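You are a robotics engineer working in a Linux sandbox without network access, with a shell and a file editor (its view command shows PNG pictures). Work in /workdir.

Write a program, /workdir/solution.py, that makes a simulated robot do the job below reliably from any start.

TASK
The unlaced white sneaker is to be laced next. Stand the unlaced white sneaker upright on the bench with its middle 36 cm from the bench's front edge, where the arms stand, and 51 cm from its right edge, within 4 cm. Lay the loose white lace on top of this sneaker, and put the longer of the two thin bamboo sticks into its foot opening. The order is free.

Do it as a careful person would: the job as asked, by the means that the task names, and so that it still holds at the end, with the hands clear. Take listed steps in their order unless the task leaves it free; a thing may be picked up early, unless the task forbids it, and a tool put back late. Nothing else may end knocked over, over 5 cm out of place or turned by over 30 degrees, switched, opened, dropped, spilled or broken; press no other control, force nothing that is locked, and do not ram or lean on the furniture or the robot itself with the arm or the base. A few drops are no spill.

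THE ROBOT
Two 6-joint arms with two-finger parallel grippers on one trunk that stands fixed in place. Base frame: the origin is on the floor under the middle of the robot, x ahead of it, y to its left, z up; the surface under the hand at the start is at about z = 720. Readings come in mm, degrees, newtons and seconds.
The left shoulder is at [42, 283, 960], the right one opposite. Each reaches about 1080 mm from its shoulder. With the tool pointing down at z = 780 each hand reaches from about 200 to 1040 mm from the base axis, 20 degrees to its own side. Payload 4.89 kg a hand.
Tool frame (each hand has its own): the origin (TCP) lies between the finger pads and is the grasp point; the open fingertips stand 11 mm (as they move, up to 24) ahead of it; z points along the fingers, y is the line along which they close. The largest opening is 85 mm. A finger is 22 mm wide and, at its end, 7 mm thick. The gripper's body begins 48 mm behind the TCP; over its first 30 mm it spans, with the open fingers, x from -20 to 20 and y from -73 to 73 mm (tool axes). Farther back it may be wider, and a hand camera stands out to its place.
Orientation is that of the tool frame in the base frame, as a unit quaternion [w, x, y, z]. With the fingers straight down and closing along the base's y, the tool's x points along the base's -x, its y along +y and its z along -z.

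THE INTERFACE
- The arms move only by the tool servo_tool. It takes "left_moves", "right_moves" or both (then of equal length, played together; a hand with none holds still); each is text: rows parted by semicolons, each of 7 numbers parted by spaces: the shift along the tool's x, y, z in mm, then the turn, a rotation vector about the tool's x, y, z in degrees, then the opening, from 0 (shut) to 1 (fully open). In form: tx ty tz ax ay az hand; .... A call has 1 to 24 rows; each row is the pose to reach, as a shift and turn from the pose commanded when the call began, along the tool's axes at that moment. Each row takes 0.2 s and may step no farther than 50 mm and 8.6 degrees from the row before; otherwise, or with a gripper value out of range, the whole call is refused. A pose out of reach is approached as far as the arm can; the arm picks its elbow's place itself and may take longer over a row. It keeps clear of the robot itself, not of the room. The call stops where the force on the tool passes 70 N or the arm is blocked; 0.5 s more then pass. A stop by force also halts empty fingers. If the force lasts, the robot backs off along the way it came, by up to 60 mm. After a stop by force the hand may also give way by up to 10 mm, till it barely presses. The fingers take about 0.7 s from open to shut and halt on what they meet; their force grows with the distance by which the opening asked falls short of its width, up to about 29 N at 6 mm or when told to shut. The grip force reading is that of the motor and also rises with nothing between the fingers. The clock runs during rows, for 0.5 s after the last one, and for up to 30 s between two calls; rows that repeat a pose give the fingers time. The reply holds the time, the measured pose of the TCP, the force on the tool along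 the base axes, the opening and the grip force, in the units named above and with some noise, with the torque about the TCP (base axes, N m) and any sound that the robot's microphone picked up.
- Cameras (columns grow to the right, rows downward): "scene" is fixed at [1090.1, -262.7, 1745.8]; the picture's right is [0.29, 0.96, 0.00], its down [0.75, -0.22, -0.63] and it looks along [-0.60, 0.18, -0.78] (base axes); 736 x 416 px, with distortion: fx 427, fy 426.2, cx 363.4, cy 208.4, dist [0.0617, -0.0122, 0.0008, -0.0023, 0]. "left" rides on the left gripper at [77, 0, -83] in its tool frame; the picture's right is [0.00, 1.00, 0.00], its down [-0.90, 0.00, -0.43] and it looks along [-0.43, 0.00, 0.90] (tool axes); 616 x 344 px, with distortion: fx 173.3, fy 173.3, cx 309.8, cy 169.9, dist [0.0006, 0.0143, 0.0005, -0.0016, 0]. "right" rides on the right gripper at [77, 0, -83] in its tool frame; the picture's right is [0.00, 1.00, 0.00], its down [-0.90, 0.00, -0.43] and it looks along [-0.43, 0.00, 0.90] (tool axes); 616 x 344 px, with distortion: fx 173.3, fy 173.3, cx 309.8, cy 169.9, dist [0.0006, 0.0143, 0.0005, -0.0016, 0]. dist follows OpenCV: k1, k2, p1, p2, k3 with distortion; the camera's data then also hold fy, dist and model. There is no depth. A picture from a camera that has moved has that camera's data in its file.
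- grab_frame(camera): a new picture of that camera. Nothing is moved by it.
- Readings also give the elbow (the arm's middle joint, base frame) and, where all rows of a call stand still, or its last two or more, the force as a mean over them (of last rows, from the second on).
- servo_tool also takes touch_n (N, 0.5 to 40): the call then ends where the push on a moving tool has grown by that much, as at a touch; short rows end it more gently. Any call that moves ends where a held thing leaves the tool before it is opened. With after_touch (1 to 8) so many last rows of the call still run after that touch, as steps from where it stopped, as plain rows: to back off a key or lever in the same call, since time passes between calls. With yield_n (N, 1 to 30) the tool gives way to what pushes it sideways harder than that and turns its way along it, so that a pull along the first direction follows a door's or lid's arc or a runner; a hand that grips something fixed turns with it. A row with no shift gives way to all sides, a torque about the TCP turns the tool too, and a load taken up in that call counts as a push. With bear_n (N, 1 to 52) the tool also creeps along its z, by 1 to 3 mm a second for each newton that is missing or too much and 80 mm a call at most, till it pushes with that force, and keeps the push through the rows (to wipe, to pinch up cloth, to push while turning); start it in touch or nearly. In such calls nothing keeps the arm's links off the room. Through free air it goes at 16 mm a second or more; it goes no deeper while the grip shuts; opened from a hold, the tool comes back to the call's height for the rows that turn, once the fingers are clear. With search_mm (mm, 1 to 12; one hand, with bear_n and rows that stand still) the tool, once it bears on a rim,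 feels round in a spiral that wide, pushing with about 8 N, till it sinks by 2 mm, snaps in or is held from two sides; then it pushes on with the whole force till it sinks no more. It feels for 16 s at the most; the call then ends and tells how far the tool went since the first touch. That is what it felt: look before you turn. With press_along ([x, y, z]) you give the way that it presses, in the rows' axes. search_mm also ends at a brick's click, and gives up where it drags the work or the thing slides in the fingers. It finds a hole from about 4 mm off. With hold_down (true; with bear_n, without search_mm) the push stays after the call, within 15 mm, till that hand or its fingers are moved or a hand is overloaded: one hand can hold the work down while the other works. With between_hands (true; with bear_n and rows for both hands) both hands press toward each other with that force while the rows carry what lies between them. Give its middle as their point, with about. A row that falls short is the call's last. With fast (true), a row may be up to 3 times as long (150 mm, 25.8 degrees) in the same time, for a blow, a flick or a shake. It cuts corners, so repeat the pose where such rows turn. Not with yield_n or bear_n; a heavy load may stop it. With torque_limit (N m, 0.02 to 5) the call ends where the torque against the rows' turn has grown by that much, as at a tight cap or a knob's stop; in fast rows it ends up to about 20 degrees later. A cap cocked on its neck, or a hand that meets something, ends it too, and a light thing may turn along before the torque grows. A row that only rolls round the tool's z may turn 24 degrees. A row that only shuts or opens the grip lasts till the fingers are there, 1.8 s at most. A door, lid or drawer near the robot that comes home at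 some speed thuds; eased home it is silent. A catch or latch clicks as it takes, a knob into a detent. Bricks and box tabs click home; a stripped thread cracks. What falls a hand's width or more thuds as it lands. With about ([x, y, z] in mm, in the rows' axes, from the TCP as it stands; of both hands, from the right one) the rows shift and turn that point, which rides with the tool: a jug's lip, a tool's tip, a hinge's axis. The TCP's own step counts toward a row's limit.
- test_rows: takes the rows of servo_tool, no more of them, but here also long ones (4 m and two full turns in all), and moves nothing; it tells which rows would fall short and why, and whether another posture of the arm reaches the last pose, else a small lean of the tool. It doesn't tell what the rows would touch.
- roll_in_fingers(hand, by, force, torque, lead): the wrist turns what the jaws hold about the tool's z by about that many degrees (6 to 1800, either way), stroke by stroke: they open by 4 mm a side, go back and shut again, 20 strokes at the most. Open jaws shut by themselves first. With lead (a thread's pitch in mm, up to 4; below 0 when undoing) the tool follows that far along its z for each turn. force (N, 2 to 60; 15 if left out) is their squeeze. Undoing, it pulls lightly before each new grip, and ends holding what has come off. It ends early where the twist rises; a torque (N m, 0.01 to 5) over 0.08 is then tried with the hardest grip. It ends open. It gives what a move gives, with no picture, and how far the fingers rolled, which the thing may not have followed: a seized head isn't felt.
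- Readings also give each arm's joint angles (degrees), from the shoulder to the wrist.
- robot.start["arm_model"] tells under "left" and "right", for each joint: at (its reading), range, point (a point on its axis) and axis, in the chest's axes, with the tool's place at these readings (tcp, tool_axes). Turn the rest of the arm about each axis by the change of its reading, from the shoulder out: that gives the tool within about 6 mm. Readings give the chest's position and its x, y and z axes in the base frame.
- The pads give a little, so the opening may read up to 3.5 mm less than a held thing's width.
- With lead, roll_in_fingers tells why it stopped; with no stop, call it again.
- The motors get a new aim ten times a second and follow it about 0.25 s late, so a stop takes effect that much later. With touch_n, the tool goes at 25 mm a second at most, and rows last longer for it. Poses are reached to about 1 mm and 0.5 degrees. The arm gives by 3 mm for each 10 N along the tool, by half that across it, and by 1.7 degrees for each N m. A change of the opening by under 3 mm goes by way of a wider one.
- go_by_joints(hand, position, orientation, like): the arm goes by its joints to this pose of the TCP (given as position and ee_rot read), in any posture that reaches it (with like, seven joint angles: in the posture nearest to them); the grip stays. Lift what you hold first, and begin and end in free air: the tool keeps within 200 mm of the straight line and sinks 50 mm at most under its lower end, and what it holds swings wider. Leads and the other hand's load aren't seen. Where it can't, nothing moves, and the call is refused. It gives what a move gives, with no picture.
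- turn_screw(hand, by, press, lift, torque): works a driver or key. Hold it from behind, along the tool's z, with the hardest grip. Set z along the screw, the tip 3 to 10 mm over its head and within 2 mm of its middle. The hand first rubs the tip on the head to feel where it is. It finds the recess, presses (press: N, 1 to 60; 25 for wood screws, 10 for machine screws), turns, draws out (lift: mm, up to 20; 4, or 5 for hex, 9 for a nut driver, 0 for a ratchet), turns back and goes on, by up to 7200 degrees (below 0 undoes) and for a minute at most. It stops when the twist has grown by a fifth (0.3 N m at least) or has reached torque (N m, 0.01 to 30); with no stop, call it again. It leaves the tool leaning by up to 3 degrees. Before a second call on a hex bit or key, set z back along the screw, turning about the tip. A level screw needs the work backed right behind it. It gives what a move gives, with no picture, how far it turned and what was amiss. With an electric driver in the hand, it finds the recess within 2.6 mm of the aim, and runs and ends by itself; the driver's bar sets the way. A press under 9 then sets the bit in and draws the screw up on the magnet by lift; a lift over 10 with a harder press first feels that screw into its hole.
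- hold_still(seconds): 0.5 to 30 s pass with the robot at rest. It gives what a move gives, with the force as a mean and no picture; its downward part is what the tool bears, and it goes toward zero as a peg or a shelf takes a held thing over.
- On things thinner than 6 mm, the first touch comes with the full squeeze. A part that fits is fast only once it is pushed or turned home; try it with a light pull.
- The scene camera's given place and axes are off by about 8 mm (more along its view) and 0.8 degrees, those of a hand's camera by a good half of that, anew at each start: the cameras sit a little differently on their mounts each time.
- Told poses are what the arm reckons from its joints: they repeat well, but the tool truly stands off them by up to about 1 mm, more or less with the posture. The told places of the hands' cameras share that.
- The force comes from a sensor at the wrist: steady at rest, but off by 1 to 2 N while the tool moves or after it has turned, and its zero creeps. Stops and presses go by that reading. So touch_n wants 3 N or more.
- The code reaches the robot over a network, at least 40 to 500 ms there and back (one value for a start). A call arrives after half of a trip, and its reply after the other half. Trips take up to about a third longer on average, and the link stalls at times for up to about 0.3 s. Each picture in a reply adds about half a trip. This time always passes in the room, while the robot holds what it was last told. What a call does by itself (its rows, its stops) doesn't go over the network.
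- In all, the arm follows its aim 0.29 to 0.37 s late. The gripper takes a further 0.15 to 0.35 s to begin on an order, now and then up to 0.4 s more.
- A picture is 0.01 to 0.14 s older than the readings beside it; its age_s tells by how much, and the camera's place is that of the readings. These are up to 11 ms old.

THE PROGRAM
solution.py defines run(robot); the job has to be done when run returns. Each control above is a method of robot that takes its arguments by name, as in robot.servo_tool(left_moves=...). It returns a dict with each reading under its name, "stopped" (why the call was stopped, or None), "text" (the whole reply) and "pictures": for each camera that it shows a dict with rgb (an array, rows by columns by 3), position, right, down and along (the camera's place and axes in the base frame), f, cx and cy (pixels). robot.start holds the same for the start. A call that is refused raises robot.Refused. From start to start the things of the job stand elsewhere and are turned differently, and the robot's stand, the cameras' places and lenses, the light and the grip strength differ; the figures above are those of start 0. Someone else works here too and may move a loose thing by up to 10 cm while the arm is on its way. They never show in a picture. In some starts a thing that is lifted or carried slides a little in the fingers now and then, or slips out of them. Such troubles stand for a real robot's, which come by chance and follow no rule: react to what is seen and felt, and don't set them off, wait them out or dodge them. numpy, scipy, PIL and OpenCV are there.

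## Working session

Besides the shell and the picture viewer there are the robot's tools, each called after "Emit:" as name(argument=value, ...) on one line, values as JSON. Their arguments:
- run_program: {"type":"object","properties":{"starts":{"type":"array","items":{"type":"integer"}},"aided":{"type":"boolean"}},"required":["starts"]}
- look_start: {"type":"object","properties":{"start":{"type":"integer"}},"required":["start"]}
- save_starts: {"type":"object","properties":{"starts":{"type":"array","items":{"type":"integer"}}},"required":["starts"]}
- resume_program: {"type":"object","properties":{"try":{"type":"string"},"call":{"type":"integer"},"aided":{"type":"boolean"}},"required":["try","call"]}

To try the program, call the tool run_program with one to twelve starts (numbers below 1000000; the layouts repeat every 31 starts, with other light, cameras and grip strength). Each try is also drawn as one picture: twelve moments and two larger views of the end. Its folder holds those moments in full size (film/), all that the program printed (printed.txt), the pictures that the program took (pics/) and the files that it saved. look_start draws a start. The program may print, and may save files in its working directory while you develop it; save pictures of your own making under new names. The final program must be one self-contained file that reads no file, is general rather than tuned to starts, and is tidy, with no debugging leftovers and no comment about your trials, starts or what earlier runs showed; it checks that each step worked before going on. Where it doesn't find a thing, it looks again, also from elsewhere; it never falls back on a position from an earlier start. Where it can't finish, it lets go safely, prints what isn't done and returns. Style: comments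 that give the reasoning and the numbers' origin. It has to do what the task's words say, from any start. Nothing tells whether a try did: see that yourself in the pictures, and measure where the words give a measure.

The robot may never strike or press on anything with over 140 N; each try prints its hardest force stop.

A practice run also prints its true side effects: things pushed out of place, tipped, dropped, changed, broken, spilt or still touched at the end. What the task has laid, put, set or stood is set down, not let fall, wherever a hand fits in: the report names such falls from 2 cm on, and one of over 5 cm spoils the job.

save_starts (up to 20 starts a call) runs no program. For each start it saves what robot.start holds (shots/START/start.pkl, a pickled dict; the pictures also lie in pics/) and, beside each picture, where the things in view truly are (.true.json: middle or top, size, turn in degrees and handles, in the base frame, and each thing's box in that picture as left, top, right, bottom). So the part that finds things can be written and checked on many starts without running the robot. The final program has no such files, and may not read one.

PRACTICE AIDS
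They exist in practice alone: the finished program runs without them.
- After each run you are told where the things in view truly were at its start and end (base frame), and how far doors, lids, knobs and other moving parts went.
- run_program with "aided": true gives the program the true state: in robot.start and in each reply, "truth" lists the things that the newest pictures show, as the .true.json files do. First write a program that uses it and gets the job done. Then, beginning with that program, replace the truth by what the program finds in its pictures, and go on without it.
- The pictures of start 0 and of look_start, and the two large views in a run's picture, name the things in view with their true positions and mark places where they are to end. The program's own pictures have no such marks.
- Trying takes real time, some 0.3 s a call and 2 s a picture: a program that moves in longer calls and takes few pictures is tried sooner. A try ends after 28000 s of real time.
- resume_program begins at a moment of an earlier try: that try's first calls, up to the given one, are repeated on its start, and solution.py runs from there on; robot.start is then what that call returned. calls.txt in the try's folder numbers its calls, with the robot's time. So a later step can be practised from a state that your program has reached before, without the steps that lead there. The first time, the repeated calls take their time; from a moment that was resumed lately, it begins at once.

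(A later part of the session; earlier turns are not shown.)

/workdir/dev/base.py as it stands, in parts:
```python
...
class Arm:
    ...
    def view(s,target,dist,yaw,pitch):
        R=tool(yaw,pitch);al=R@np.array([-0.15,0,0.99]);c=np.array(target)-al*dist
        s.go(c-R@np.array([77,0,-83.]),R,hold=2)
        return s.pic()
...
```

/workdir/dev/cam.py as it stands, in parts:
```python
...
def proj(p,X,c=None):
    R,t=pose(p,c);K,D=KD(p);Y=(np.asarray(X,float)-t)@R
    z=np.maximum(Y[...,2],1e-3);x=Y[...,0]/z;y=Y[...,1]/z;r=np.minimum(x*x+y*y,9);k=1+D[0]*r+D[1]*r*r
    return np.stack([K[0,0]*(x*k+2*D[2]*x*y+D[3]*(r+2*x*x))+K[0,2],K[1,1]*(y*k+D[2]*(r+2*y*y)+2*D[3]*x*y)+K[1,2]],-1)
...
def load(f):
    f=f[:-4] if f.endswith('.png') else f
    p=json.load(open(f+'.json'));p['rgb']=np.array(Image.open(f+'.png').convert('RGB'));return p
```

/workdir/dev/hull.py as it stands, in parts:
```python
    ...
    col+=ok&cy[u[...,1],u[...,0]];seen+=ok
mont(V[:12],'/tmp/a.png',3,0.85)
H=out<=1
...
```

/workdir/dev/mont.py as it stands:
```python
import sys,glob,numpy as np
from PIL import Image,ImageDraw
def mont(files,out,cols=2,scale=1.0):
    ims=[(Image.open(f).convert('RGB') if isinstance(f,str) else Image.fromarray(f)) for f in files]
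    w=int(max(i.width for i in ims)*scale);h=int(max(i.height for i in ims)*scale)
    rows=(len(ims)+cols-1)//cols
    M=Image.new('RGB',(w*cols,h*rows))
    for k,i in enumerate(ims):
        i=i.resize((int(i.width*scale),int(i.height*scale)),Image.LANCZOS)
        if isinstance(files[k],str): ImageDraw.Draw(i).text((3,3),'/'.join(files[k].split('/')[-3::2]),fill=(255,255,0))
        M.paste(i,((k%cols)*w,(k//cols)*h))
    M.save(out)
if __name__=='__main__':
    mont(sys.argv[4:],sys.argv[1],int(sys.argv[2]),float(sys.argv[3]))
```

Emit:
run_program(starts=[32,34,36,39,41,43,44,48,50,64], aided=true)

```text
start 32: the program ran to its end; ended at 24 s after 16 calls; force stops 0; side effects: none; picture: runs/008_start32/film.png
truly, at the start (base frame, mm): unlaced white sneaker middle [288.0, 253.0, 773.0], turned 47.0 degrees; workbench top [485.0, 30.0, 720.0], turned -90.0 degrees; white lace middle [301.0, -207.0, 727.0]; bamboo lacing stick middle [520.0, 175.0, 722.0], turned 65.0 degrees; cream polishing rag middle [672.0, -83.0, 726.0], its own corners [[593.0, -57.0, 723.0], [595.0, -58.0, 729.0], [744.0, -47.0, 729.0], [742.0, -44.0, 723.0]], 55% lying open; black canvas shoe middle [707.0, 18.0, 764.0], turned 169.0 degrees; striped lace middle [629.0, 347.0, 750.0]; white sneaker middle [641.0, 295.0, 773.0], turned -54.0 degrees; shoe cleaner spray trigger middle [459.0, -481.0, 900.0], turned to -0.0 degrees (shut 0.0, open 20.0); brown dusting brush middle [655.0, -335.0, 737.0], turned -2.0 degrees
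truly, at the end (base frame, mm): unlaced white sneaker middle [288.0, 253.0, 773.0], turned 47.0 degrees; workbench top [485.0, 30.0, 720.0], turned -90.0 degrees; white lace middle [301.0, -207.0, 727.0]; bamboo lacing stick middle [520.0, 175.0, 722.0], turned 65.0 degrees; white sneaker middle [641.0, 295.0, 773.0], turned -54.0 degrees; black canvas shoe middle [707.0, 18.0, 764.0], turned 169.0 degrees; sponge middle [500.0, -400.0, 736.0]; striped lace middle [629.0, 347.0, 750.0]; black canvas shoe middle [769.0, 110.0, 764.0], turned -6.0 degrees; shoe cleaner spray trigger middle [459.0, -481.0, 900.0], turned to -0.0 degrees (shut 0.0, open 20.0); cream polishing rag middle [672.0, -83.0, 726.0], its own corners [[593.0, -57.0, 723.0], [595.0, -58.0, 729.0], [744.0, -47.0, 729.0], [742.0, -44.0, 723.0]], 55% lying open; shoe cleaner spray middle [470.0, -510.0, 832.0], turned -70.0 degrees; black lace middle [831.0, 211.0, 742.0]; blue palm brush middle [799.0, 282.0, 735.0], turned -65.0 degrees; brown dusting brush middle [655.0, -335.0, 737.0], turned -2.0 degrees; black lace middle [837.0, 226.0, 730.0]
truly, parts that move: shoe cleaner spray trigger turns from 0 (shut) to 20 (open) degrees: -0 at the start, -0 to -0 on the way, -0 at the end

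start 34: the program ran to its end; ended at 19 s after 16 calls; force stops 0; side effects: none; picture: runs/008_start34/film.png
truly, at the start (base frame, mm): unlaced white sneaker middle [326.0, 31.0, 773.0], turned 91.0 degrees; workbench top [485.0, -70.0, 720.0], turned -90.0 degrees; white lace middle [301.0, -307.0, 727.0]; bamboo lacing stick middle [520.0, 75.0, 722.0], turned 65.0 degrees; brown dusting brush middle [655.0, -435.0, 737.0], turned -2.0 degrees; lid of the black polish middle [765.0, -500.0, 735.0], turned -90.0 degrees; shoe cleaner spray trigger middle [459.0, -581.0, 900.0], turned to -0.0 degrees (shut 0.0, open 20.0); tin of black polish middle [765.0, -500.0, 730.0], turned -90.0 degrees; black polishing brush middle [670.0, -565.0, 737.0], turned -86.0 degrees; white sneaker middle [641.0, 195.0, 773.0], turned -54.0 degrees; striped lace middle [629.0, 247.0, 750.0]; pale buffing brush middle [595.0, -560.0, 737.0], turned -95.0 degrees; sponge middle [500.0, -500.0, 736.0]; lid of the clear polish middle [760.0, -610.0, 735.0], turned -90.0 degrees; cream polishing rag middle [672.0, -183.0, 726.0], its own corners [[593.0, -157.0, 723.0], [595.0, -158.0, 729.0], [744.0, -147.0, 729.0], [742.0, -144.0, 723.0]], 55% lying open; tin of clear polish middle [760.0, -610.0, 730.0], turned -90.0 degrees
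truly, at the end (base frame, mm): unlaced white sneaker middle [326.0, 31.0, 773.0], turned 91.0 degrees; workbench top [485.0, -70.0, 720.0], turned -90.0 degrees; white lace middle [301.0, -307.0, 727.0]; bamboo lacing stick middle [520.0, 75.0, 722.0], turned 65.0 degrees; white sneaker middle [641.0, 195.0, 773.0], turned -54.0 degrees; black canvas shoe middle [707.0, -82.0, 764.0], turned 169.0 degrees; sponge middle [500.0, -500.0, 736.0]; striped lace middle [629.0, 247.0, 750.0]; black canvas shoe middle [768.0, 10.0, 764.0], turned -6.0 degrees; shoe cleaner spray trigger middle [459.0, -581.0, 900.0], turned to -0.0 degrees (shut 0.0, open 20.0); cream polishing rag middle [672.0, -183.0, 726.0], its own corners [[593.0, -157.0, 723.0], [595.0, -158.0, 729.0], [744.0, -147.0, 729.0], [742.0, -144.0, 723.0]], 55% lying open; shoe cleaner spray middle [470.0, -610.0, 832.0], turned -70.0 degrees; black lace middle [831.0, 111.0, 742.0]; blue palm brush middle [799.0, 182.0, 735.0], turned -65.0 degrees; brown dusting brush middle [655.0, -435.0, 737.0], turned -2.0 degrees; black lace middle [837.0, 126.0, 730.0]
truly, parts that move: shoe cleaner spray trigger turns from 0 (shut) to 20 (open) degrees: -0 at the start, -0 to -0 on the way, -0 at the end

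start 36: the program ran to its end; ended at 26 s after 16 calls; force stops 0; side effects: none; picture: runs/008_start36/film.png
truly, at the start (base frame, mm): unlaced white sneaker middle [335.0, 15.0, 773.0], turned -87.0 degrees; workbench top [485.0, -20.0, 720.0], turned -90.0 degrees; white lace middle [301.0, -257.0, 727.0]; bamboo lacing stick middle [520.0, 125.0, 722.0], turned 65.0 degrees; white sneaker middle [641.0, 245.0, 773.0], turned -54.0 degrees; striped lace middle [629.0, 297.0, 750.0]; shoe cleaner spray trigger middle [460.0, -531.0, 900.0], turned to -0.0 degrees (shut 0.0, open 20.0); black canvas shoe middle [768.0, 60.0, 764.0], turned -6.0 degrees; black canvas shoe middle [707.0, -31.0, 764.0], turned 169.0 degrees; blue palm brush middle [799.0, 232.0, 735.0], turned -65.0 degrees; black lace middle [831.0, 161.0, 742.0]; sponge middle [500.0, -450.0, 736.0]; black lace middle [836.0, 176.0, 730.0]; shoe cleaner spray middle [470.0, -560.0, 832.0], turned -70.0 degrees
truly, at the end (base frame, mm): unlaced white sneaker middle [335.0, 15.0, 773.0], turned -87.0 degrees; workbench top [485.0, -20.0, 720.0], turned -90.0 degrees; white lace middle [301.0, -257.0, 727.0]; bamboo lacing stick middle [520.0, 125.0, 722.0], turned 65.0 degrees; white sneaker middle [641.0, 245.0, 773.0], turned -54.0 degrees; black canvas shoe middle [707.0, -31.0, 764.0], turned 169.0 degrees; sponge middle [500.0, -450.0, 736.0]; striped lace middle [629.0, 297.0, 750.0]; black canvas shoe middle [768.0, 60.0, 764.0], turned -6.0 degrees; shoe cleaner spray trigger middle [460.0, -531.0, 900.0], turned to -0.0 degrees (shut 0.0, open 20.0); cream polishing rag middle [672.0, -133.0, 726.0], its own corners [[593.0, -107.0, 723.0], [595.0,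 -108.0, 729.0], [744.0, -96.0, 729.0], [742.0, -94.0, 723.0]], 55% lying open; shoe cleaner spray middle [470.0, -560.0, 832.0], turned -70.0 degrees; black lace middle [831.0, 161.0, 742.0]; blue palm brush middle [799.0, 232.0, 735.0], turned -65.0 degrees; brown dusting brush middle [655.0, -385.0, 737.0], turned -2.0 degrees; black lace middle [836.0, 176.0, 730.0]
truly, parts that move: shoe cleaner spray trigger turns from 0 (shut) to 20 (open) degrees: -0 at the start, -0 to -0 on the way, -0 at the end

start 39: the program ran to its end; ended at 26 s after 16 calls; force stops 0; side effects: none; picture: runs/008_start39/film.png
truly, at the start (base frame, mm): unlaced white sneaker middle [389.0, 47.0, 773.0], turned 139.0 degrees; workbench top [585.0, -20.0, 720.0], turned -90.0 degrees; white lace middle [401.0, -257.0, 727.0]; bamboo lacing stick middle [620.0, 125.0, 722.0], turned 65.0 degrees; shoe cleaner spray trigger middle [559.0, -531.0, 900.0], turned to -0.0 degrees (shut 0.0, open 20.0); sponge middle [600.0, -450.0, 736.0]; white sneaker middle [741.0, 245.0, 773.0], turned -54.0 degrees; striped lace middle [729.0, 297.0, 750.0]
truly, at the end (base frame, mm): unlaced white sneaker middle [389.0, 47.0, 773.0], turned 139.0 degrees; workbench top [585.0, -20.0, 720.0], turned -90.0 degrees; white lace middle [401.0, -257.0, 727.0]; bamboo lacing stick middle [620.0, 125.0, 722.0], turned 65.0 degrees; white sneaker middle [741.0, 245.0, 773.0], turned -54.0 degrees; black canvas shoe middle [807.0, -32.0, 764.0], turned 169.0 degrees; sponge middle [600.0, -450.0, 736.0]; striped lace middle [729.0, 297.0, 750.0]; black canvas shoe middle [868.0, 60.0, 764.0], turned -6.0 degrees; shoe cleaner spray trigger middle [559.0, -531.0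, 900.0], turned to -0.0 degrees (shut 0.0, open 20.0); cream polishing rag middle [772.0, -133.0, 726.0], its own corners [[693.0, -107.0, 723.0], [695.0, -108.0, 729.0], [844.0, -97.0, 729.0], [842.0, -94.0, 723.0]], 55% lying open; black lace middle [931.0, 161.0, 742.0]; shoe cleaner spray middle [570.0, -560.0, 832.0], turned -70.0 degrees; blue palm brush middle [899.0, 232.0, 735.0], turned -65.0 degrees; brown dusting brush middle [755.0, -385.0, 737.0], turned -2.0 degrees; black lace middle [937.0, 176.0, 730.0]
truly, parts that move: shoe cleaner spray trigger turns from 0 (shut) to 20 (open) degrees: -0 at the start, -0 to -0 on the way, -0 at the end

start 41: the program ran to its end; ended at 24 s after 16 calls; force stops 0; side effects: none; picture: runs/008_start41/film.png
truly, at the start (base frame, mm): unlaced white sneaker middle [322.0, 104.0, 773.0], turned -90.0 degrees; workbench top [635.0, -20.0, 720.0], turned -90.0 degrees; white lace middle [451.0, -257.0, 727.0]; bamboo lacing stick middle [670.0, 125.0, 722.0], turned 65.0 degrees; shoe cleaner spray trigger middle [609.0, -531.0, 900.0], turned to -0.0 degrees (shut 0.0, open 20.0); striped lace middle [779.0, 297.0, 750.0]; white sneaker middle [791.0, 245.0, 773.0], turned -54.0 degrees; sponge middle [650.0, -450.0, 736.0]; cream polishing rag middle [822.0, -133.0, 726.0], its own corners [[743.0, -107.0, 723.0], [745.0, -108.0, 729.0], [894.0, -97.0, 729.0], [892.0, -94.0, 723.0]], 55% lying open; brown dusting brush middle [805.0, -385.0, 737.0], turned -2.0 degrees; shoe cleaner spray middle [620.0, -560.0, 832.0], turned -70.0 degrees; black canvas shoe middle [857.0, -32.0, 764.0], turned 169.0 degrees; pale buffing brush middle [745.0, -510.0, 737.0], turned -95.0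 degrees
truly, at the end (base frame, mm): unlaced white sneaker middle [322.0, 104.0, 773.0], turned -90.0 degrees; workbench top [635.0, -20.0, 720.0], turned -90.0 degrees; white lace middle [451.0, -257.0, 727.0]; bamboo lacing stick middle [670.0, 125.0, 722.0], turned 65.0 degrees; white sneaker middle [791.0, 245.0, 773.0], turned -54.0 degrees; black canvas shoe middle [857.0, -32.0, 764.0], turned 169.0 degrees; sponge middle [650.0, -450.0, 736.0]; striped lace middle [779.0, 297.0, 750.0]; black canvas shoe middle [918.0, 60.0, 764.0], turned -6.0 degrees; shoe cleaner spray trigger middle [609.0, -531.0, 900.0], turned to -0.0 degrees (shut 0.0, open 20.0); cream polishing rag middle [822.0, -133.0, 726.0], its own corners [[743.0, -107.0, 723.0], [745.0, -108.0, 729.0], [894.0, -97.0, 729.0], [892.0, -94.0, 723.0]], 55% lying open; shoe cleaner spray middle [620.0, -560.0, 832.0], turned -70.0 degrees; black lace middle [981.0, 161.0, 742.0]; blue palm brush middle [949.0, 232.0, 735.0], turned -65.0 degrees; brown dusting brush middle [805.0, -385.0, 737.0], turned -2.0 degrees; black lace middle [987.0, 176.0, 730.0]
truly, parts that move: shoe cleaner spray trigger turns from 0 (shut) to 20 (open) degrees: -0 at the start, -0 to -0 on the way, -0 at the end

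start 43: the program ran to its end; ended at 22 s after 16 calls; force stops 0; side effects: none; picture: runs/008_start43/film.png
truly, at the start (base frame, mm): unlaced white sneaker middle [410.0, 218.0, 773.0], turned -135.0 degrees; workbench top [585.0, 30.0, 720.0], turned -90.0 degrees; white lace middle [401.0, -207.0, 727.0]; bamboo lacing stick middle [620.0, 175.0, 722.0], turned 65.0 degrees; striped lace middle [729.0, 347.0, 750.0]; white sneaker middle [741.0, 295.0, 773.0], turned -54.0 degrees; shoe cleaner spray trigger middle [560.0, -481.0, 900.0], turned to -0.0 degrees (shut 0.0, open 20.0)
truly, at the end (base frame, mm): unlaced white sneaker middle [410.0, 218.0, 773.0], turned -135.0 degrees; workbench top [585.0, 30.0, 720.0], turned -90.0 degrees; white lace middle [401.0, -207.0, 727.0]; bamboo lacing stick middle [620.0, 175.0, 722.0], turned 65.0 degrees; white sneaker middle [741.0, 295.0, 773.0], turned -54.0 degrees; black canvas shoe middle [807.0, 19.0, 764.0], turned 169.0 degrees; sponge middle [600.0, -400.0, 736.0]; striped lace middle [729.0, 347.0, 750.0]; black canvas shoe middle [868.0, 110.0, 764.0], turned -6.0 degrees; shoe cleaner spray trigger middle [560.0, -481.0, 900.0], turned to -0.0 degrees (shut 0.0, open 20.0); cream polishing rag middle [772.0, -83.0, 726.0], its own corners [[693.0, -57.0, 723.0], [695.0, -58.0, 729.0], [844.0, -46.0, 729.0], [842.0, -44.0, 723.0]], 55% lying open; shoe cleaner spray middle [570.0, -510.0, 832.0], turned -70.0 degrees; black lace middle [931.0, 211.0, 742.0]; blue palm brush middle [899.0, 282.0, 735.0], turned -65.0 degrees; brown dusting brush middle [755.0, -335.0, 737.0], turned -2.0 degrees; black lace middle [936.0, 226.0, 730.0]
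truly, parts that move: shoe cleaner spray trigger turns from 0 (shut) to 20 (open) degrees: -0 at the start, -0 to -0 on the way, -0 at the end

start 44: the program ran to its end; ended at 22 s after 16 calls; force stops 0; side effects: none; picture: runs/008_start44/film.png
truly, at the start (base frame, mm): unlaced white sneaker middle [242.0, 34.0, 773.0], turned 87.0 degrees; workbench top [535.0, -20.0, 720.0], turned -90.0 degrees; white lace middle [351.0, -257.0, 727.0]; bamboo lacing stick middle [570.0, 125.0, 722.0], turned 65.0 degrees; shoe cleaner spray trigger middle [509.0, -531.0, 900.0], turned to -0.0 degrees (shut 0.0, open 20.0); white sneaker middle [691.0, 245.0, 773.0], turned -54.0 degrees; striped lace middle [679.0, 297.0, 750.0]; sponge middle [550.0, -450.0, 736.0]; shoe cleaner spray middle [520.0, -560.0, 832.0], turned -70.0 degrees
truly, at the end (base frame, mm): unlaced white sneaker middle [242.0, 34.0, 773.0], turned 87.0 degrees; workbench top [535.0, -20.0, 720.0], turned -90.0 degrees; white lace middle [351.0, -257.0, 727.0]; bamboo lacing stick middle [570.0, 125.0, 722.0], turned 65.0 degrees; white sneaker middle [691.0, 245.0, 773.0], turned -54.0 degrees; black canvas shoe middle [757.0, -32.0, 764.0], turned 169.0 degrees; sponge middle [550.0, -450.0, 736.0]; striped lace middle [679.0, 297.0, 750.0]; black canvas shoe middle [818.0, 60.0, 764.0], turned -6.0 degrees; shoe cleaner spray trigger middle [509.0, -531.0, 900.0], turned to -0.0 degrees (shut 0.0, open 20.0); cream polishing rag middle [722.0, -133.0, 726.0], its own corners [[643.0, -107.0, 723.0], [645.0, -108.0, 729.0], [794.0, -97.0, 729.0], [792.0, -94.0, 723.0]], 55% lying open; black lace middle [881.0, 161.0, 742.0]; shoe cleaner spray middle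 [520.0, -560.0, 832.0], turned -70.0 degrees; blue palm brush middle [849.0, 232.0, 735.0], turned -65.0 degrees; brown dusting brush middle [705.0, -385.0, 737.0], turned -2.0 degrees; black lace middle [887.0, 176.0, 730.0]
truly, parts that move: shoe cleaner spray trigger turns from 0 (shut) to 20 (open) degrees: -0 at the start, -0 to -0 on the way, -0 at the end

start 48: the program ran to its end; ended at 25 s after 16 calls; force stops 0; side effects: none; picture: runs/008_start48/film.png
truly, at the start (base frame, mm): unlaced white sneaker middle [336.0, 35.0, 773.0], turned 179.0 degrees; workbench top [535.0, -70.0, 720.0], turned -90.0 degrees; white lace middle [351.0, -307.0, 727.0]; bamboo lacing stick middle [570.0, 75.0, 722.0], turned 65.0 degrees; shoe cleaner spray trigger middle [510.0, -581.0, 900.0], turned to -0.0 degrees (shut 0.0, open 20.0); brown dusting brush middle [705.0, -435.0, 737.0], turned -2.0 degrees; sponge middle [550.0, -500.0, 736.0]; shoe cleaner spray middle [520.0, -610.0, 832.0], turned -70.0 degrees; striped lace middle [679.0, 247.0, 750.0]; white sneaker middle [691.0, 195.0, 773.0], turned -54.0 degrees; pale buffing brush middle [645.0, -560.0, 737.0], turned -95.0 degrees; black polishing brush middle [720.0, -565.0, 737.0], turned -86.0 degrees; lid of the black polish middle [815.0, -500.0, 735.0], turned -90.0 degrees; tin of black polish middle [815.0, -500.0, 730.0], turned -90.0 degrees; cream polishing rag middle [722.0, -183.0, 726.0], its own corners [[643.0, -157.0, 723.0], [645.0, -158.0, 729.0], [794.0, -146.0, 729.0], [792.0, -144.0, 723.0]], 55% lying open; lid of the clear polish middle [810.0, -610.0, 735.0], turned -90.0 degrees
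truly, at the end (base frame, mm): unlaced white sneaker middle [336.0, 35.0, 773.0], turned 179.0 degrees; workbench top [535.0, -70.0, 720.0], turned -90.0 degrees; white lace middle [351.0, -307.0, 727.0]; bamboo lacing stick middle [570.0, 75.0, 722.0], turned 65.0 degrees; white sneaker middle [691.0, 195.0, 773.0], turned -54.0 degrees; black canvas shoe middle [757.0, -81.0, 764.0], turned 169.0 degrees; sponge middle [550.0, -500.0, 736.0]; striped lace middle [679.0, 247.0, 750.0]; black canvas shoe middle [818.0, 10.0, 764.0], turned -6.0 degrees; shoe cleaner spray trigger middle [510.0, -581.0, 900.0], turned to -0.0 degrees (shut 0.0, open 20.0); cream polishing rag middle [722.0, -183.0, 726.0], its own corners [[643.0, -157.0, 723.0], [645.0, -158.0, 729.0], [794.0, -146.0, 729.0], [792.0, -144.0, 723.0]], 55% lying open; black lace middle [881.0, 111.0, 742.0]; shoe cleaner spray middle [520.0, -610.0, 832.0], turned -70.0 degrees; blue palm brush middle [849.0, 182.0, 735.0], turned -65.0 degrees; black lace middle [886.0, 126.0, 730.0]; brown dusting brush middle [705.0, -435.0, 737.0], turned -2.0 degrees
truly, parts that move: shoe cleaner spray trigger turns from 0 (shut) to 20 (open) degrees: -0 at the start, -0 to -0 on the way, -0 at the end

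start 50: the program ran to its end; ended at 21 s after 16 calls; force stops 0; side effects: none; picture: runs/008_start50/film.png
truly, at the start (base frame, mm): unlaced white sneaker middle [311.0, 166.0, 773.0], turned -166.0 degrees; workbench top [485.0, -20.0, 720.0], turned -90.0 degrees; white lace middle [301.0, -258.0, 727.0]; bamboo lacing stick middle [520.0, 125.0, 722.0], turned 65.0 degrees; striped lace middle [628.0, 297.0, 750.0]; white sneaker middle [640.0, 245.0, 773.0], turned -54.0 degrees; beige skate shoe middle [899.0, 425.0, 867.0], turned 19.0 degrees; orange-heeled running shoe middle [940.0, 338.0, 849.0], turned 11.0 degrees; blue palm brush middle [799.0, 232.0, 735.0], turned -65.0 degrees; beige skate shoe middle [880.0, 457.0, 777.0], turned 13.0 degrees; orange-heeled running shoe middle [904.0, 372.0, 771.0], turned 7.0 degrees; black lace middle [830.0, 161.0, 742.0]; black lace middle [836.0, 176.0, 730.0]; short bamboo stick middle [857.0, 230.0, 722.0], turned 84.0 degrees; cream polishing rag middle [671.0, -133.0, 726.0], its own corners [[593.0, -107.0, 723.0], [595.0, -109.0, 729.0], [743.0, -97.0, 729.0], [741.0, -94.0, 723.0]], 55% lying open; black canvas shoe middle [768.0, 59.0, 764.0], turned -6.0 degrees
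truly, at the end (base frame, mm): unlaced white sneaker middle [311.0, 166.0, 773.0], turned -166.0 degrees; workbench top [485.0, -20.0, 720.0], turned -90.0 degrees; white lace middle [301.0, -258.0, 727.0]; bamboo lacing stick middle [520.0, 125.0, 722.0], turned 65.0 degrees; white sneaker middle [640.0, 245.0, 773.0], turned -54.0 degrees; black canvas shoe middle [706.0, -32.0, 764.0], turned 169.0 degrees; sponge middle [500.0, -450.0, 736.0]; striped lace middle [628.0, 297.0, 750.0]; black canvas shoe middle [768.0, 59.0, 764.0], turned -6.0 degrees; shoe cleaner spray trigger middle [459.0, -531.0, 900.0], turned to -0.0 degrees (shut 0.0, open 20.0); cream polishing rag middle [671.0, -133.0, 726.0], its own corners [[593.0, -107.0, 723.0], [595.0, -109.0, 729.0], [743.0, -97.0, 729.0], [741.0, -94.0, 723.0]], 55% lying open; shoe cleaner spray middle [470.0, -560.0, 832.0], turned -70.0 degrees; black lace middle [830.0, 161.0, 742.0]; blue palm brush middle [799.0, 232.0, 735.0], turned -65.0 degrees; brown dusting brush middle [655.0, -385.0, 737.0], turned -2.0 degrees; black lace middle [836.0, 176.0, 730.0]
truly, parts that move: shoe cleaner spray trigger turns from 0 (shut) to 20 (open) degrees: -0 at the start, -0 to -0 on the way, -0 at the end

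start 64: the program ran to its end; ended at 27 s after 16 calls; force stops 0; side effects: none; picture: runs/008_start64/film.png
truly, at the start (base frame, mm): unlaced white sneaker middle [329.0, 18.0, 773.0], turned -43.0 degrees; workbench top [535.0, -20.0, 720.0], turned -90.0 degrees; white lace middle [351.0, -257.0, 727.0]; bamboo lacing stick middle [570.0, 125.0, 722.0], turned 65.0 degrees; shoe cleaner spray trigger middle [509.0, -531.0, 900.0], turned to -0.0 degrees (shut 0.0, open 20.0); brown dusting brush middle [705.0, -385.0, 737.0], turned -2.0 degrees; sponge middle [550.0, -450.0, 736.0]; shoe cleaner spray middle [520.0, -560.0, 832.0], turned -70.0 degrees; white sneaker middle [691.0, 245.0, 773.0], turned -54.0 degrees; pale buffing brush middle [645.0, -510.0, 737.0], turned -95.0 degrees; striped lace middle [679.0, 297.0, 750.0]; black polishing brush middle [720.0, -515.0, 737.0], turned -86.0 degrees; cream polishing rag middle [722.0, -133.0, 726.0], its own corners [[643.0, -107.0, 723.0], [645.0, -108.0, 729.0], [794.0, -97.0, 729.0], [792.0, -94.0, 723.0]], 55% lying open; lid of the black polish middle [815.0, -450.0, 735.0], turned -90.0 degrees; tin of black polish middle [815.0, -450.0, 730.0], turned -90.0 degrees; lid of the clear polish middle [810.0, -560.0, 735.0], turned -90.0 degrees
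truly, at the end (base frame, mm): unlaced white sneaker middle [329.0, 18.0, 773.0], turned -43.0 degrees; workbench top [535.0, -20.0, 720.0], turned -90.0 degrees; white lace middle [351.0, -257.0, 727.0]; bamboo lacing stick middle [570.0, 125.0, 722.0], turned 65.0 degrees; white sneaker middle [691.0, 245.0, 773.0], turned -54.0 degrees; black canvas shoe middle [757.0, -32.0, 764.0], turned 169.0 degrees; sponge middle [550.0, -450.0, 736.0]; striped lace middle [679.0, 297.0, 750.0]; black canvas shoe middle [818.0, 60.0, 764.0], turned -6.0 degrees; shoe cleaner spray trigger middle [509.0, -531.0, 900.0], turned to -0.0 degrees (shut 0.0, open 20.0); cream polishing rag middle [722.0, -133.0, 726.0], its own corners [[643.0, -107.0, 723.0], [645.0, -108.0, 729.0], [794.0, -97.0, 729.0], [792.0, -94.0, 723.0]], 55% lying open; shoe cleaner spray middle [520.0, -560.0, 832.0], turned -70.0 degrees; black lace middle [881.0, 161.0, 742.0]; blue palm brush middle [849.0, 232.0, 735.0], turned -65.0 degrees; brown dusting brush middle [705.0, -385.0, 737.0], turned -2.0 degrees; black lace middle [887.0, 176.0, 730.0]
truly, parts that move: shoe cleaner spray trigger turns from 0 (shut) to 20 (open) degrees: -0 at the start, -0 to -0 on the way, -0 at the end
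```

```bash
cd /workdir; cat > dev/data.py <<'E'
import pickle,glob
def survey():
    for f in sorted(glob.glob('/workdir/runs/008_*/views.pkl')):
        yield f.split('/')[-2],pickle.load(open(f,'rb'))
E
cat > /tmp/o.py <<'E'
import sys;sys.path.insert(0,'dev')
from cam import *;from mont import mont;from data import *
V=[]
for n,D in survey():
    for tag,side,p,K in D:
        if tag=='test' and n.endswith('32'):print({k:v for k,v in p.items() if k!='truth'})
        if tag=='corner':
            g=np.stack(np.meshgrid(np.arange(40,520,2.),np.arange(-800,-400,2.),[720.],indexing='ij'),-1)[:,:,0]
            uv=proj(p,g).astype(np.float32);im=cv2.remap(p['rgb'],uv[...,0],uv[...,1],1)
            a=cv2.GaussianBlur(im.astype(np.float32),(0,0),1.2)+8
            w=np.log(a[...,0]/a[...,2])
            V.append(np.hstack([im,np.repeat(np.clip(128+400*w,0,255).astype(np.uint8)[...,None],3,2)]))
mont(V,'/tmp/a.png',4,.9)
E
python3 /tmp/o.py
```

```text
{'stopped': None, 'text': 'left hand would fall short: row 2, 3 (row 2: joint 6 at its end (1 is at the shoulder); short by 1.0 mm and 38.0 degrees; another posture of the arm reaches the last pose)', 'left hand would fall short': 'row 2, 3 (row 2: joint 6 at its end (1 is at the shoulder); short by 1.0 mm and 38.0 degrees; another posture of the arm reaches the last pose)', 'pictures': {}}
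{'stopped': None, 'text': 'every row is in reach', 'every row is in reach': '', 'pictures': {}}
```

View /tmp/a.png

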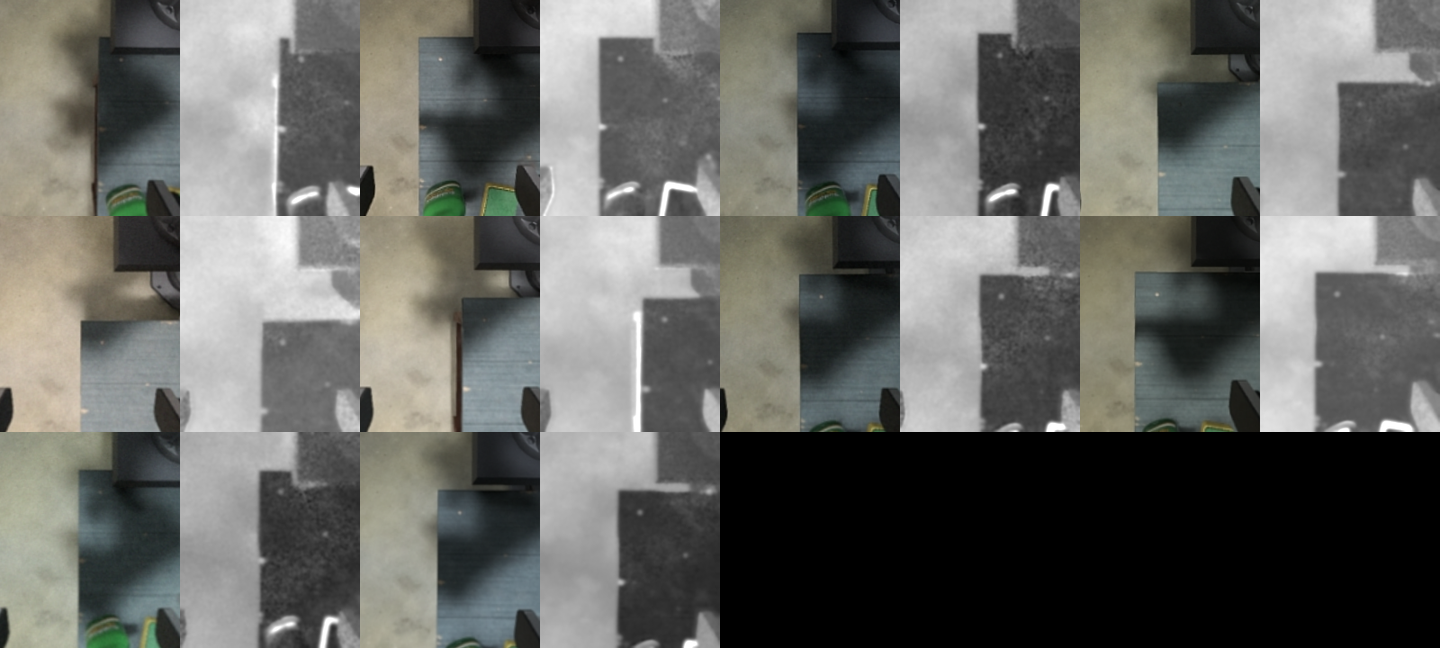

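```bash
cd /workdir; mkdir -p src; cat > src/a_head.py <<'E'
"""Stands the unlaced white sneaker at its place on the bench, leans the longer bamboo
stick into its foot opening and lays the white lace on top of it.

Everything is found with the hand cameras. The left hand moves the sneaker and the stick,
the right hand finds the bench's edges and lays the lace. Things may be moved by someone
else or slip, so each is looked at again just before it is touched, and a loop does
whichever part of the job the pictures show as not done.

Lengths are in mm, angles in degrees, forces in newtons. Sizes of the sneaker, the lace,
the sticks and the gripper are measures of those things; no place on the bench is assumed.
"""
from typing import NamedTuple

import cv2
import numpy as np
from scipy import ndimage
from scipy.optimize import least_squares
from scipy.spatial import cKDTree
from scipy.spatial.transform import Rotation

# From the task.
BENCH_Z = 720.0
FROM_FRONT, FROM_RIGHT = 360.0, 510.0

# The sneaker (275 x 107 x 107) in its own frame: the origin is on the bench under its
# middle, x runs to the toe, z up. Its ten yellow lace loops are its clearest marks.
LOOPS = np.array([(x, side * y, z) for side in (-1, 1) for x, y, z in (
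    (-17.0, 31.0, 90.8), (1.8, 28.5, 86.0), (20.7, 28.0, 78.8), (40.3, 28.4, 70.4),
    (57.2, 27.6, 64.5))])
FOOT_OPENING = np.array([(x, y, 84.0) for x in (-95, -75, -55) for y in (-9, 9)])
TOE_CAP = np.array([(x, y, 52.0) for x in (75, 92, 108) for y in (-14, 14)])
TONGUE = np.array([(x, y, 86.0 - 0.35 * x) for x in (0, 20, 40) for y in (-10, 10)])

# The long stick measures 170, the short one 115: a length over their mean tells the long one.
STICK_LENGTH, SHORT_STICK_LENGTH = 170.0, 115.0

UP = np.array([0.0, 0.0, 1.0])


class Unfinished(Exception):
    """A part of the job can't be done."""


def about_z(angle):
    return Rotation.from_euler("z", angle, degrees=True).as_matrix()


def heading(angle):
    """The level unit vector at this angle from the base's x."""
    return about_z(angle)[:, 0]


def angle_of(vector):
    return float(np.degrees(np.arctan2(vector[1], vector[0])))


def wrap(angle):
    return (angle + 180.0) % 360.0 - 180.0


class Place(NamedTuple):
    """A level frame on the bench top."""
    x: float
    y: float
    yaw: float = 0.0

    @property
    def origin(self):
        return np.array([self.x, self.y, BENCH_Z])

    def to_base(self, points):
        return np.asarray(points, float) @ about_z(self.yaw).T + self.origin

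    def to_own(self, points):
        return (np.asarray(points, float) - self.origin) @ about_z(self.yaw)

    def distance(self, other):
        return float(np.hypot(self.x - other.x, self.y - other.y))

    def grid(self, x_range, y_range, step, z=0.0):
        """Points in the base frame; rows run along this frame's x, columns along its y."""
        x, y = np.meshgrid(np.arange(*x_range, step), np.arange(*y_range, step), indexing="ij")
        return self.to_base(np.stack([x, y, np.full(x.shape, z)], axis=-1))


E
cat > src/b_see.py <<'E'
# ---------------------------------------------------------------------------- seeing

class Picture:
    """A hand camera's picture with its geometry.

    mount corrects the camera's told pose: a shift and a rotation vector in its own axes.
    """

    def __init__(self, data, mount=np.zeros(6)):
        self.data, self.mount = data, mount
        # Logarithms make shadows an offset that cancels in differences; the 10 grey levels
        # added keep the grain of nearly black pixels from counting.
        rgb = cv2.GaussianBlur(np.asarray(data["rgb"], np.float32), (0, 0), 0.6)
        red, green, blue = np.moveaxis(np.log(rgb + 10.0), -1, 0)
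        self.red = np.ascontiguousarray(red)
        self.light = (red + green + blue) / 3
        self.warmth = red - blue
        self.yellow = np.minimum(red, green) - blue
        # The gripper fills a wedge that widens downward from just under the picture's middle.
        rows, columns = np.indices(red.shape)
        below = rows - data["cy"] - 12
        self.free = ((below < 0) | (abs(columns - data["cx"]) > 90 + 1.8 * below)).astype(np.float32)

    def pose(self, mount=None):
        mount = self.mount if mount is None else mount
        axes = np.stack([self.data[name] for name in ("right", "down", "along")], axis=1)
        turn = Rotation.from_rotvec(mount[3:], degrees=True).as_matrix()
        return np.asarray(self.data["position"]) + axes @ mount[:3], axes @ turn

    def project(self, points, mount=None):
        """Pixels (column, row) of points in the base frame, by OpenCV's lens model."""
        position, axes = self.pose(mount)
        seen = (points - position) @ axes
        x, y = (np.clip(seen[..., i] / np.maximum(seen[..., 2], 1e-3), -3, 3) for i in (0, 1))
        k1, k2, p1, p2, k3 = self.data.get("dist", np.zeros(5))
        r = x * x + y * y
        radial = 1 + r * (k1 + r * (k2 + r * k3))
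        u = x * radial + 2 * p1 * x * y + p2 * (r + 2 * x * x)
        v = y * radial + p1 * (r + 2 * y * y) + 2 * p2 * x * y
        return np.stack([self.data["f"] * u + self.data["cx"],
                         self.data.get("fy", self.data["f"]) * v + self.data["cy"]], axis=-1)

    def sample(self, layer, points, border=cv2.BORDER_REPLICATE):
        """The layer's values at a grid of points."""
        pixels = self.project(points).astype(np.float32)
        return cv2.remap(layer, pixels, None, cv2.INTER_LINEAR, borderMode=border)

    def shows(self, points):
        return self.sample(self.free, points, cv2.BORDER_CONSTANT) > 0.99


def disc(size):
    return cv2.getStructuringElement(cv2.MORPH_ELLIPSE, (size, size))


def find_bench_corner(picture):
    """The bench's front right corner, with x along its right edge, or None.

    The grey-blue top is much cooler in colour than the floor, in light and in shadow.
    """
    under = picture.pose()[0]
    best = None
    for yaw in np.arange(-15.0, 15.1, 0.5):
        grid = Place(under[0], under[1], yaw).grid((-240, 240), (-260, 260), 2.0)
        warmth, shown = picture.sample(picture.warmth, grid), picture.shows(grid)
        strip = ndimage.uniform_filter(warmth, (3, 3))
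        # Clipped, so that the edge's length counts and not a few strongly coloured things.
        drop = np.clip(strip[:, :-4] - strip[:, 4:], -0.3, 0.3) * (shown[:, :-4] & shown[:, 4:])
        strength = drop.mean(axis=0)
        if best is None or strength.max() > best[0]:
            best = strength.max(), yaw, int(strength.argmax()) + 2, grid, warmth, shown
    strength, yaw, edge, grid, warmth, shown = best
    if strength < 0.05 or not 10 < edge < grid.shape[1] - 10:
        return None
    # The robot's plate may overhang the front edge, so only a strip 4 to 16 mm inside the
    # right edge is followed forward. The corner is where it first turns cool for good.
    inside = np.median(warmth[:, edge + 2:edge + 9], axis=1)
    contrast = np.median(warmth[:, edge - 9:edge - 2], axis=1) - inside
    rows = np.flatnonzero(shown[:, edge])
    is_bench = contrast[rows] > 0.5 * min(np.percentile(contrast[rows], 75), 0.4)
    start = int(np.argmax(np.cumsum(np.where(is_bench, -1, 1))))
    if not 8 < start < len(rows) - 40:
        return None
    row = max(range(rows[start] - 3, rows[start] + 25),
              key=lambda r: inside[r - 5:r].mean() - inside[r + 1:r + 6].mean())
    return Place(*grid[row, edge, :2], yaw)


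def loop_marks(picture):
    """How much each pixel looks like a lace loop (0 to 1): a small spot of pure yellow."""
    around = np.maximum(cv2.morphologyEx(picture.yellow, cv2.MORPH_OPEN, disc(25)),
                        np.median(picture.yellow[picture.free > 0]) + 0.12)
    return np.clip((picture.yellow - around - 0.08) / 0.25, 0, 1).astype(np.float32)


def sneaker_candidates(picture, area, reach, turn=180.0):
    """Places within reach and turn of area where a white sneaker seems to stand, best first.

    Scored are yellow at the loops, none on the tongue between them, and a toe cap much
    redder than the blue foot opening, which also tells the heel from the toe.
    """
    step, pad = 3.0, 40
    size = int(2 * reach / step)
    span = (-reach - pad * step, reach + pad * step)
    marks = loop_marks(picture)

    def views(layer, points, **border):
        heights = {z: picture.sample(layer, area.grid(span, span, step, z), **border)
                   for z in set(points[:, 2])}
        return [(point, cv2.GaussianBlur(heights[point[2]], (0, 0), 1.0)) for point in points]

    def values(parts, yaw):
        shifts = [np.rint(about_z(yaw)[:2] @ point / step).astype(int) + pad for point, _ in parts]
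        return np.array([view[i:i + size, j:j + size] for (i, j), (_, view) in zip(shifts, parts)])

    loops, tongue = (views(marks, part, border=cv2.BORDER_CONSTANT) for part in (LOOPS, TONGUE))
    toe, opening = views(picture.red, TOE_CAP), views(picture.red, FOOT_OPENING)
    yaws = np.arange(-turn, turn, 4.0)
    scores = np.array([
        (np.sqrt(values(loops, yaw)).mean(0) - np.sqrt(values(tongue, yaw)).mean(0))
        * np.clip(values(toe, yaw).mean(0) - values(opening, yaw).mean(0), 0, 0.7) / 0.7
        for yaw in yaws])
    grid = area.grid(span, span, step)[pad:pad + size, pad:pad + size]
    best, found = scores.max(axis=0), []
    while best.max() > 0.2 and len(found) < 3:
        i, j = np.unravel_index(best.argmax(), best.shape)
        found.append(Place(*grid[i, j, :2], wrap(area.yaw + yaws[scores[:, i, j].argmax()])))
        best[np.linalg.norm(grid - grid[i, j], axis=-1) < 90] = 0
    return found


def match_loops(picture, sneaker):
    """The loops that are seen within 6 mm of where this place puts them, and their pixels."""
    marks = loop_marks(picture)
    labels, count = ndimage.label(marks > 0.3)
    if count == 0:
        return LOOPS[:0], np.zeros((0, 2))
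    spots = np.array(ndimage.center_of_mass(marks, labels, range(1, count + 1)))[:, ::-1]
    points = sneaker.to_base(LOOPS)
    position, axes = picture.pose()
    off, nearest = cKDTree(spots).query(picture.project(points))
    near = off * ((points - position) @ axes[:, 2]) / picture.data["f"] < 6.0
    return LOOPS[near], spots[nearest[near]]


def fit_sneaker(picture, sneaker, least=5):
    """The place refined to the loops' pixels, or None where too few fit an upright sneaker."""
    for _ in range(3):
        loops, pixels = match_loops(picture, sneaker)
        if len(loops) < least:
            return None
        sneaker = Place(*least_squares(
            lambda v: (picture.project(Place(*v).to_base(loops)) - pixels).ravel(),
            sneaker, loss="soft_l1").x)
    return sneaker


def fit_mount(pictures, sneaker):
    """The correction of the camera's pose that makes views from different sides agree.

    Returns it with the misfit in pixels. The told pose is off by about 4 mm and 0.5 degrees,
    which holds the parts that the views can't tell apart.
    """
    matches = [match_loops(picture, seen) for picture, seen in pictures]

    def misfit(v):
        return np.concatenate(
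            [(picture.project(Place(*v[:3]).to_base(loops), v[3:]) - pixels).ravel()
             for (picture, _), (loops, pixels) in zip(pictures, matches)]
            + [v[3:6] / 3.0, v[6:] / 0.3])

    fit = least_squares(misfit, np.r_[sneaker, np.zeros(6)], loss="soft_l1")
    return fit.x[3:], float(np.sqrt(np.mean(fit.fun ** 2)))


E
cat > /tmp/t.py <<'E'
import sys,time;sys.path.insert(0,'dev')
exec(open('src/a_head.py').read()+open('src/b_see.py').read())
from mont import mont;from data import *
np.set_printoptions(precision=1,suppress=True)
V=[];M=[]
for n,D in survey():
    out=[n[4:]];pp=[]
    for tag,side,p,K in D:
        if tag=='test':continue
        P=Picture(p)
        t=K['unlaced white sneaker'];S=np.array([*t['centre'][:2],t['yaw']])
        if tag=='corner':
            c=find_bench_corner(P);w=K['workbench']['top']
            out.append(c and (c.to_base([360,510,0])-[w[0],w[1]-100,720-c.yaw]))
        if tag=='over':
            t0=time.time();C=sneaker_candidates(P,Place(450,100),450);out.append(('over',len(C),np.array(C[0])-S,round(time.time()-t0,1)))
            M.append(np.hstack([p['rgb'],np.repeat((loop_marks(P)*255).astype(np.uint8)[...,None],3,2)])[:260])
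        if tag=='shoe':
            C=sneaker_candidates(P,Place(*(S+[40,40,10])),130,40);f=fit_sneaker(P,C[0]);out.append((len(match_loops(P,f)[0]),np.array(f)-S));pp.append((P,f))
            V.append(P.sample(p['rgb'],f.grid((-40,100),(-50,50),.7,75)))
        if tag=='stick':
            t=K['white sneaker'];f=Place(*t['centre'][:2],t['yaw']);V.append(P.sample(p['rgb'],f.grid((-40,100),(-50,50),.7,75)))
    m,e=fit_mount(pp,pp[0][1]);print(*out);print('      ',m,round(e,2),[np.array(fit_sneaker(Picture(P.data,m),f))-S for P,f in pp])
mont(V,'/tmp/a.png',12,.9);mont(M[:5],'/tmp/b.png',1,.9)
E
python3 /tmp/t.py
```

```text
start32 [ 7.7 -6.  -1. ] ('over', 3, array([0., 3., 1.]), 0.5) (10, array([ 0.9, -0.8,  0.9])) (10, array([ 1.4, -2.8,  1.2]))
       [-0.3 -3.2  6.3  0.  -0.  -0. ] 0.63 [array([ 0.1, -2.3,  0.7]), array([ 0.2, -2.4,  1.1])]
start34 [-7.9 13.6  0.5] ('over', 3, array([ 4., -3.,  1.]), 0.3) (10, array([ 3.2, -0.9,  1.2])) (10, array([ 1. , -1.6,  1.2]))
       [ 1.2  1.1 -5.4 -0.1  0.   0. ] 0.53 [array([ 1.9, -0.2,  1.1]), array([ 1.9, -0.2,  1.3])]
start36 [-12.1   1.2   0. ] ('over', 3, array([ 4., -2., -1.]), 0.3) (10, array([3.2, 2.7, 0.3])) (10, array([-0.2, -3.9, -0. ]))
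       [ 1.8 -0.7 -9.2  0.1  0.1  0. ] 0.61 [array([-0.5, -0.2,  0.1]), array([-0.6, -0.2,  0.2])]
start39 [-11.9   8.2   1. ] ('over', 3, array([ 4., -4.,  1.]), 0.3) (10, array([ 5.1, -0.9,  0.8])) (10, array([ 0.6, -5.5,  1.1]))
       [ 2.3  0.  -9.  -0.   0.1  0. ] 0.66 [array([ 1.1, -1.5,  1.1]), array([ 1. , -1.6,  0.8])]
start41 None ('over', 3, array([ 410., -430.,   62.]), 0.3) (10, array([-2.6,  1.1,  0.7])) (10, array([-0.5,  1.6,  1. ]))
       [-1.1  0.1  0.7  0.  -0.  -0. ] 0.47 [array([-1.4,  0.8,  0.7]), array([-1.5,  0.8,  1. ])]
start43 [18.2 -8.7 -2.5] ('over', 3, array([ 271., -157.,    3.]), 0.3) (10, array([-2. , -0.9,  0.2])) (10, array([-2.3,  3.7,  0. ]))
       [ 0.1  5.4 -7.2 -0.   0.   0. ] 0.68 [array([-1.2,  1.2,  0.2]), array([-1.2,  1.1, -0.1])]
start44 [-24.2  16.8   2. ] ('over', 3, array([ 1., -9.,  1.]), 0.3) (10, array([ 4.7, -2. ,  0.3])) (10, array([-1.4, -3.9,  0.6]))
       [ 3.3 -1.7  1.5 -0.   0.1  0. ] 0.51 [array([ 1.1, -1.4,  0.4]), array([ 1.2, -1.4,  0.6])]
start48 [-11.5   2.3   0. ] ('over', 3, array([   0.,    2., -359.]), 0.3) (8, array([   0.6,    2.1, -359.3])) (10, array([ 1.9,  2.1, -0.3]))
       [-0.8  0.9 -2.5 -0.1  0.   0. ] 0.76 [array([   1.1,    1.9, -359.4]), array([ 1.3,  1.5, -0.3])]
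start50 [0.5 4.8 0. ] ('over', 3, array([-2., -6.,  2.]), 0.3) (10, array([ 6. , -1.6,  0.8])) (10, array([-6. , -4.9,  0.3]))Traceback (most recent call last):
  File "/tmp/t.py", line 23, in <module>
    m,e=fit_mount(pp,pp[0][1]);print(*out);print('      ',m,round(e,2),[np.array(fit_sneaker(Picture(P.data,m),f))-S for P,f in pp])
                                                                        ~~~~~~~~~~~~~~~~~~~~~~~~~~~~~~~~~~~~~~~~~~^~
TypeError: unsupported operand type(s) for -: 'NoneType' and 'float'
```

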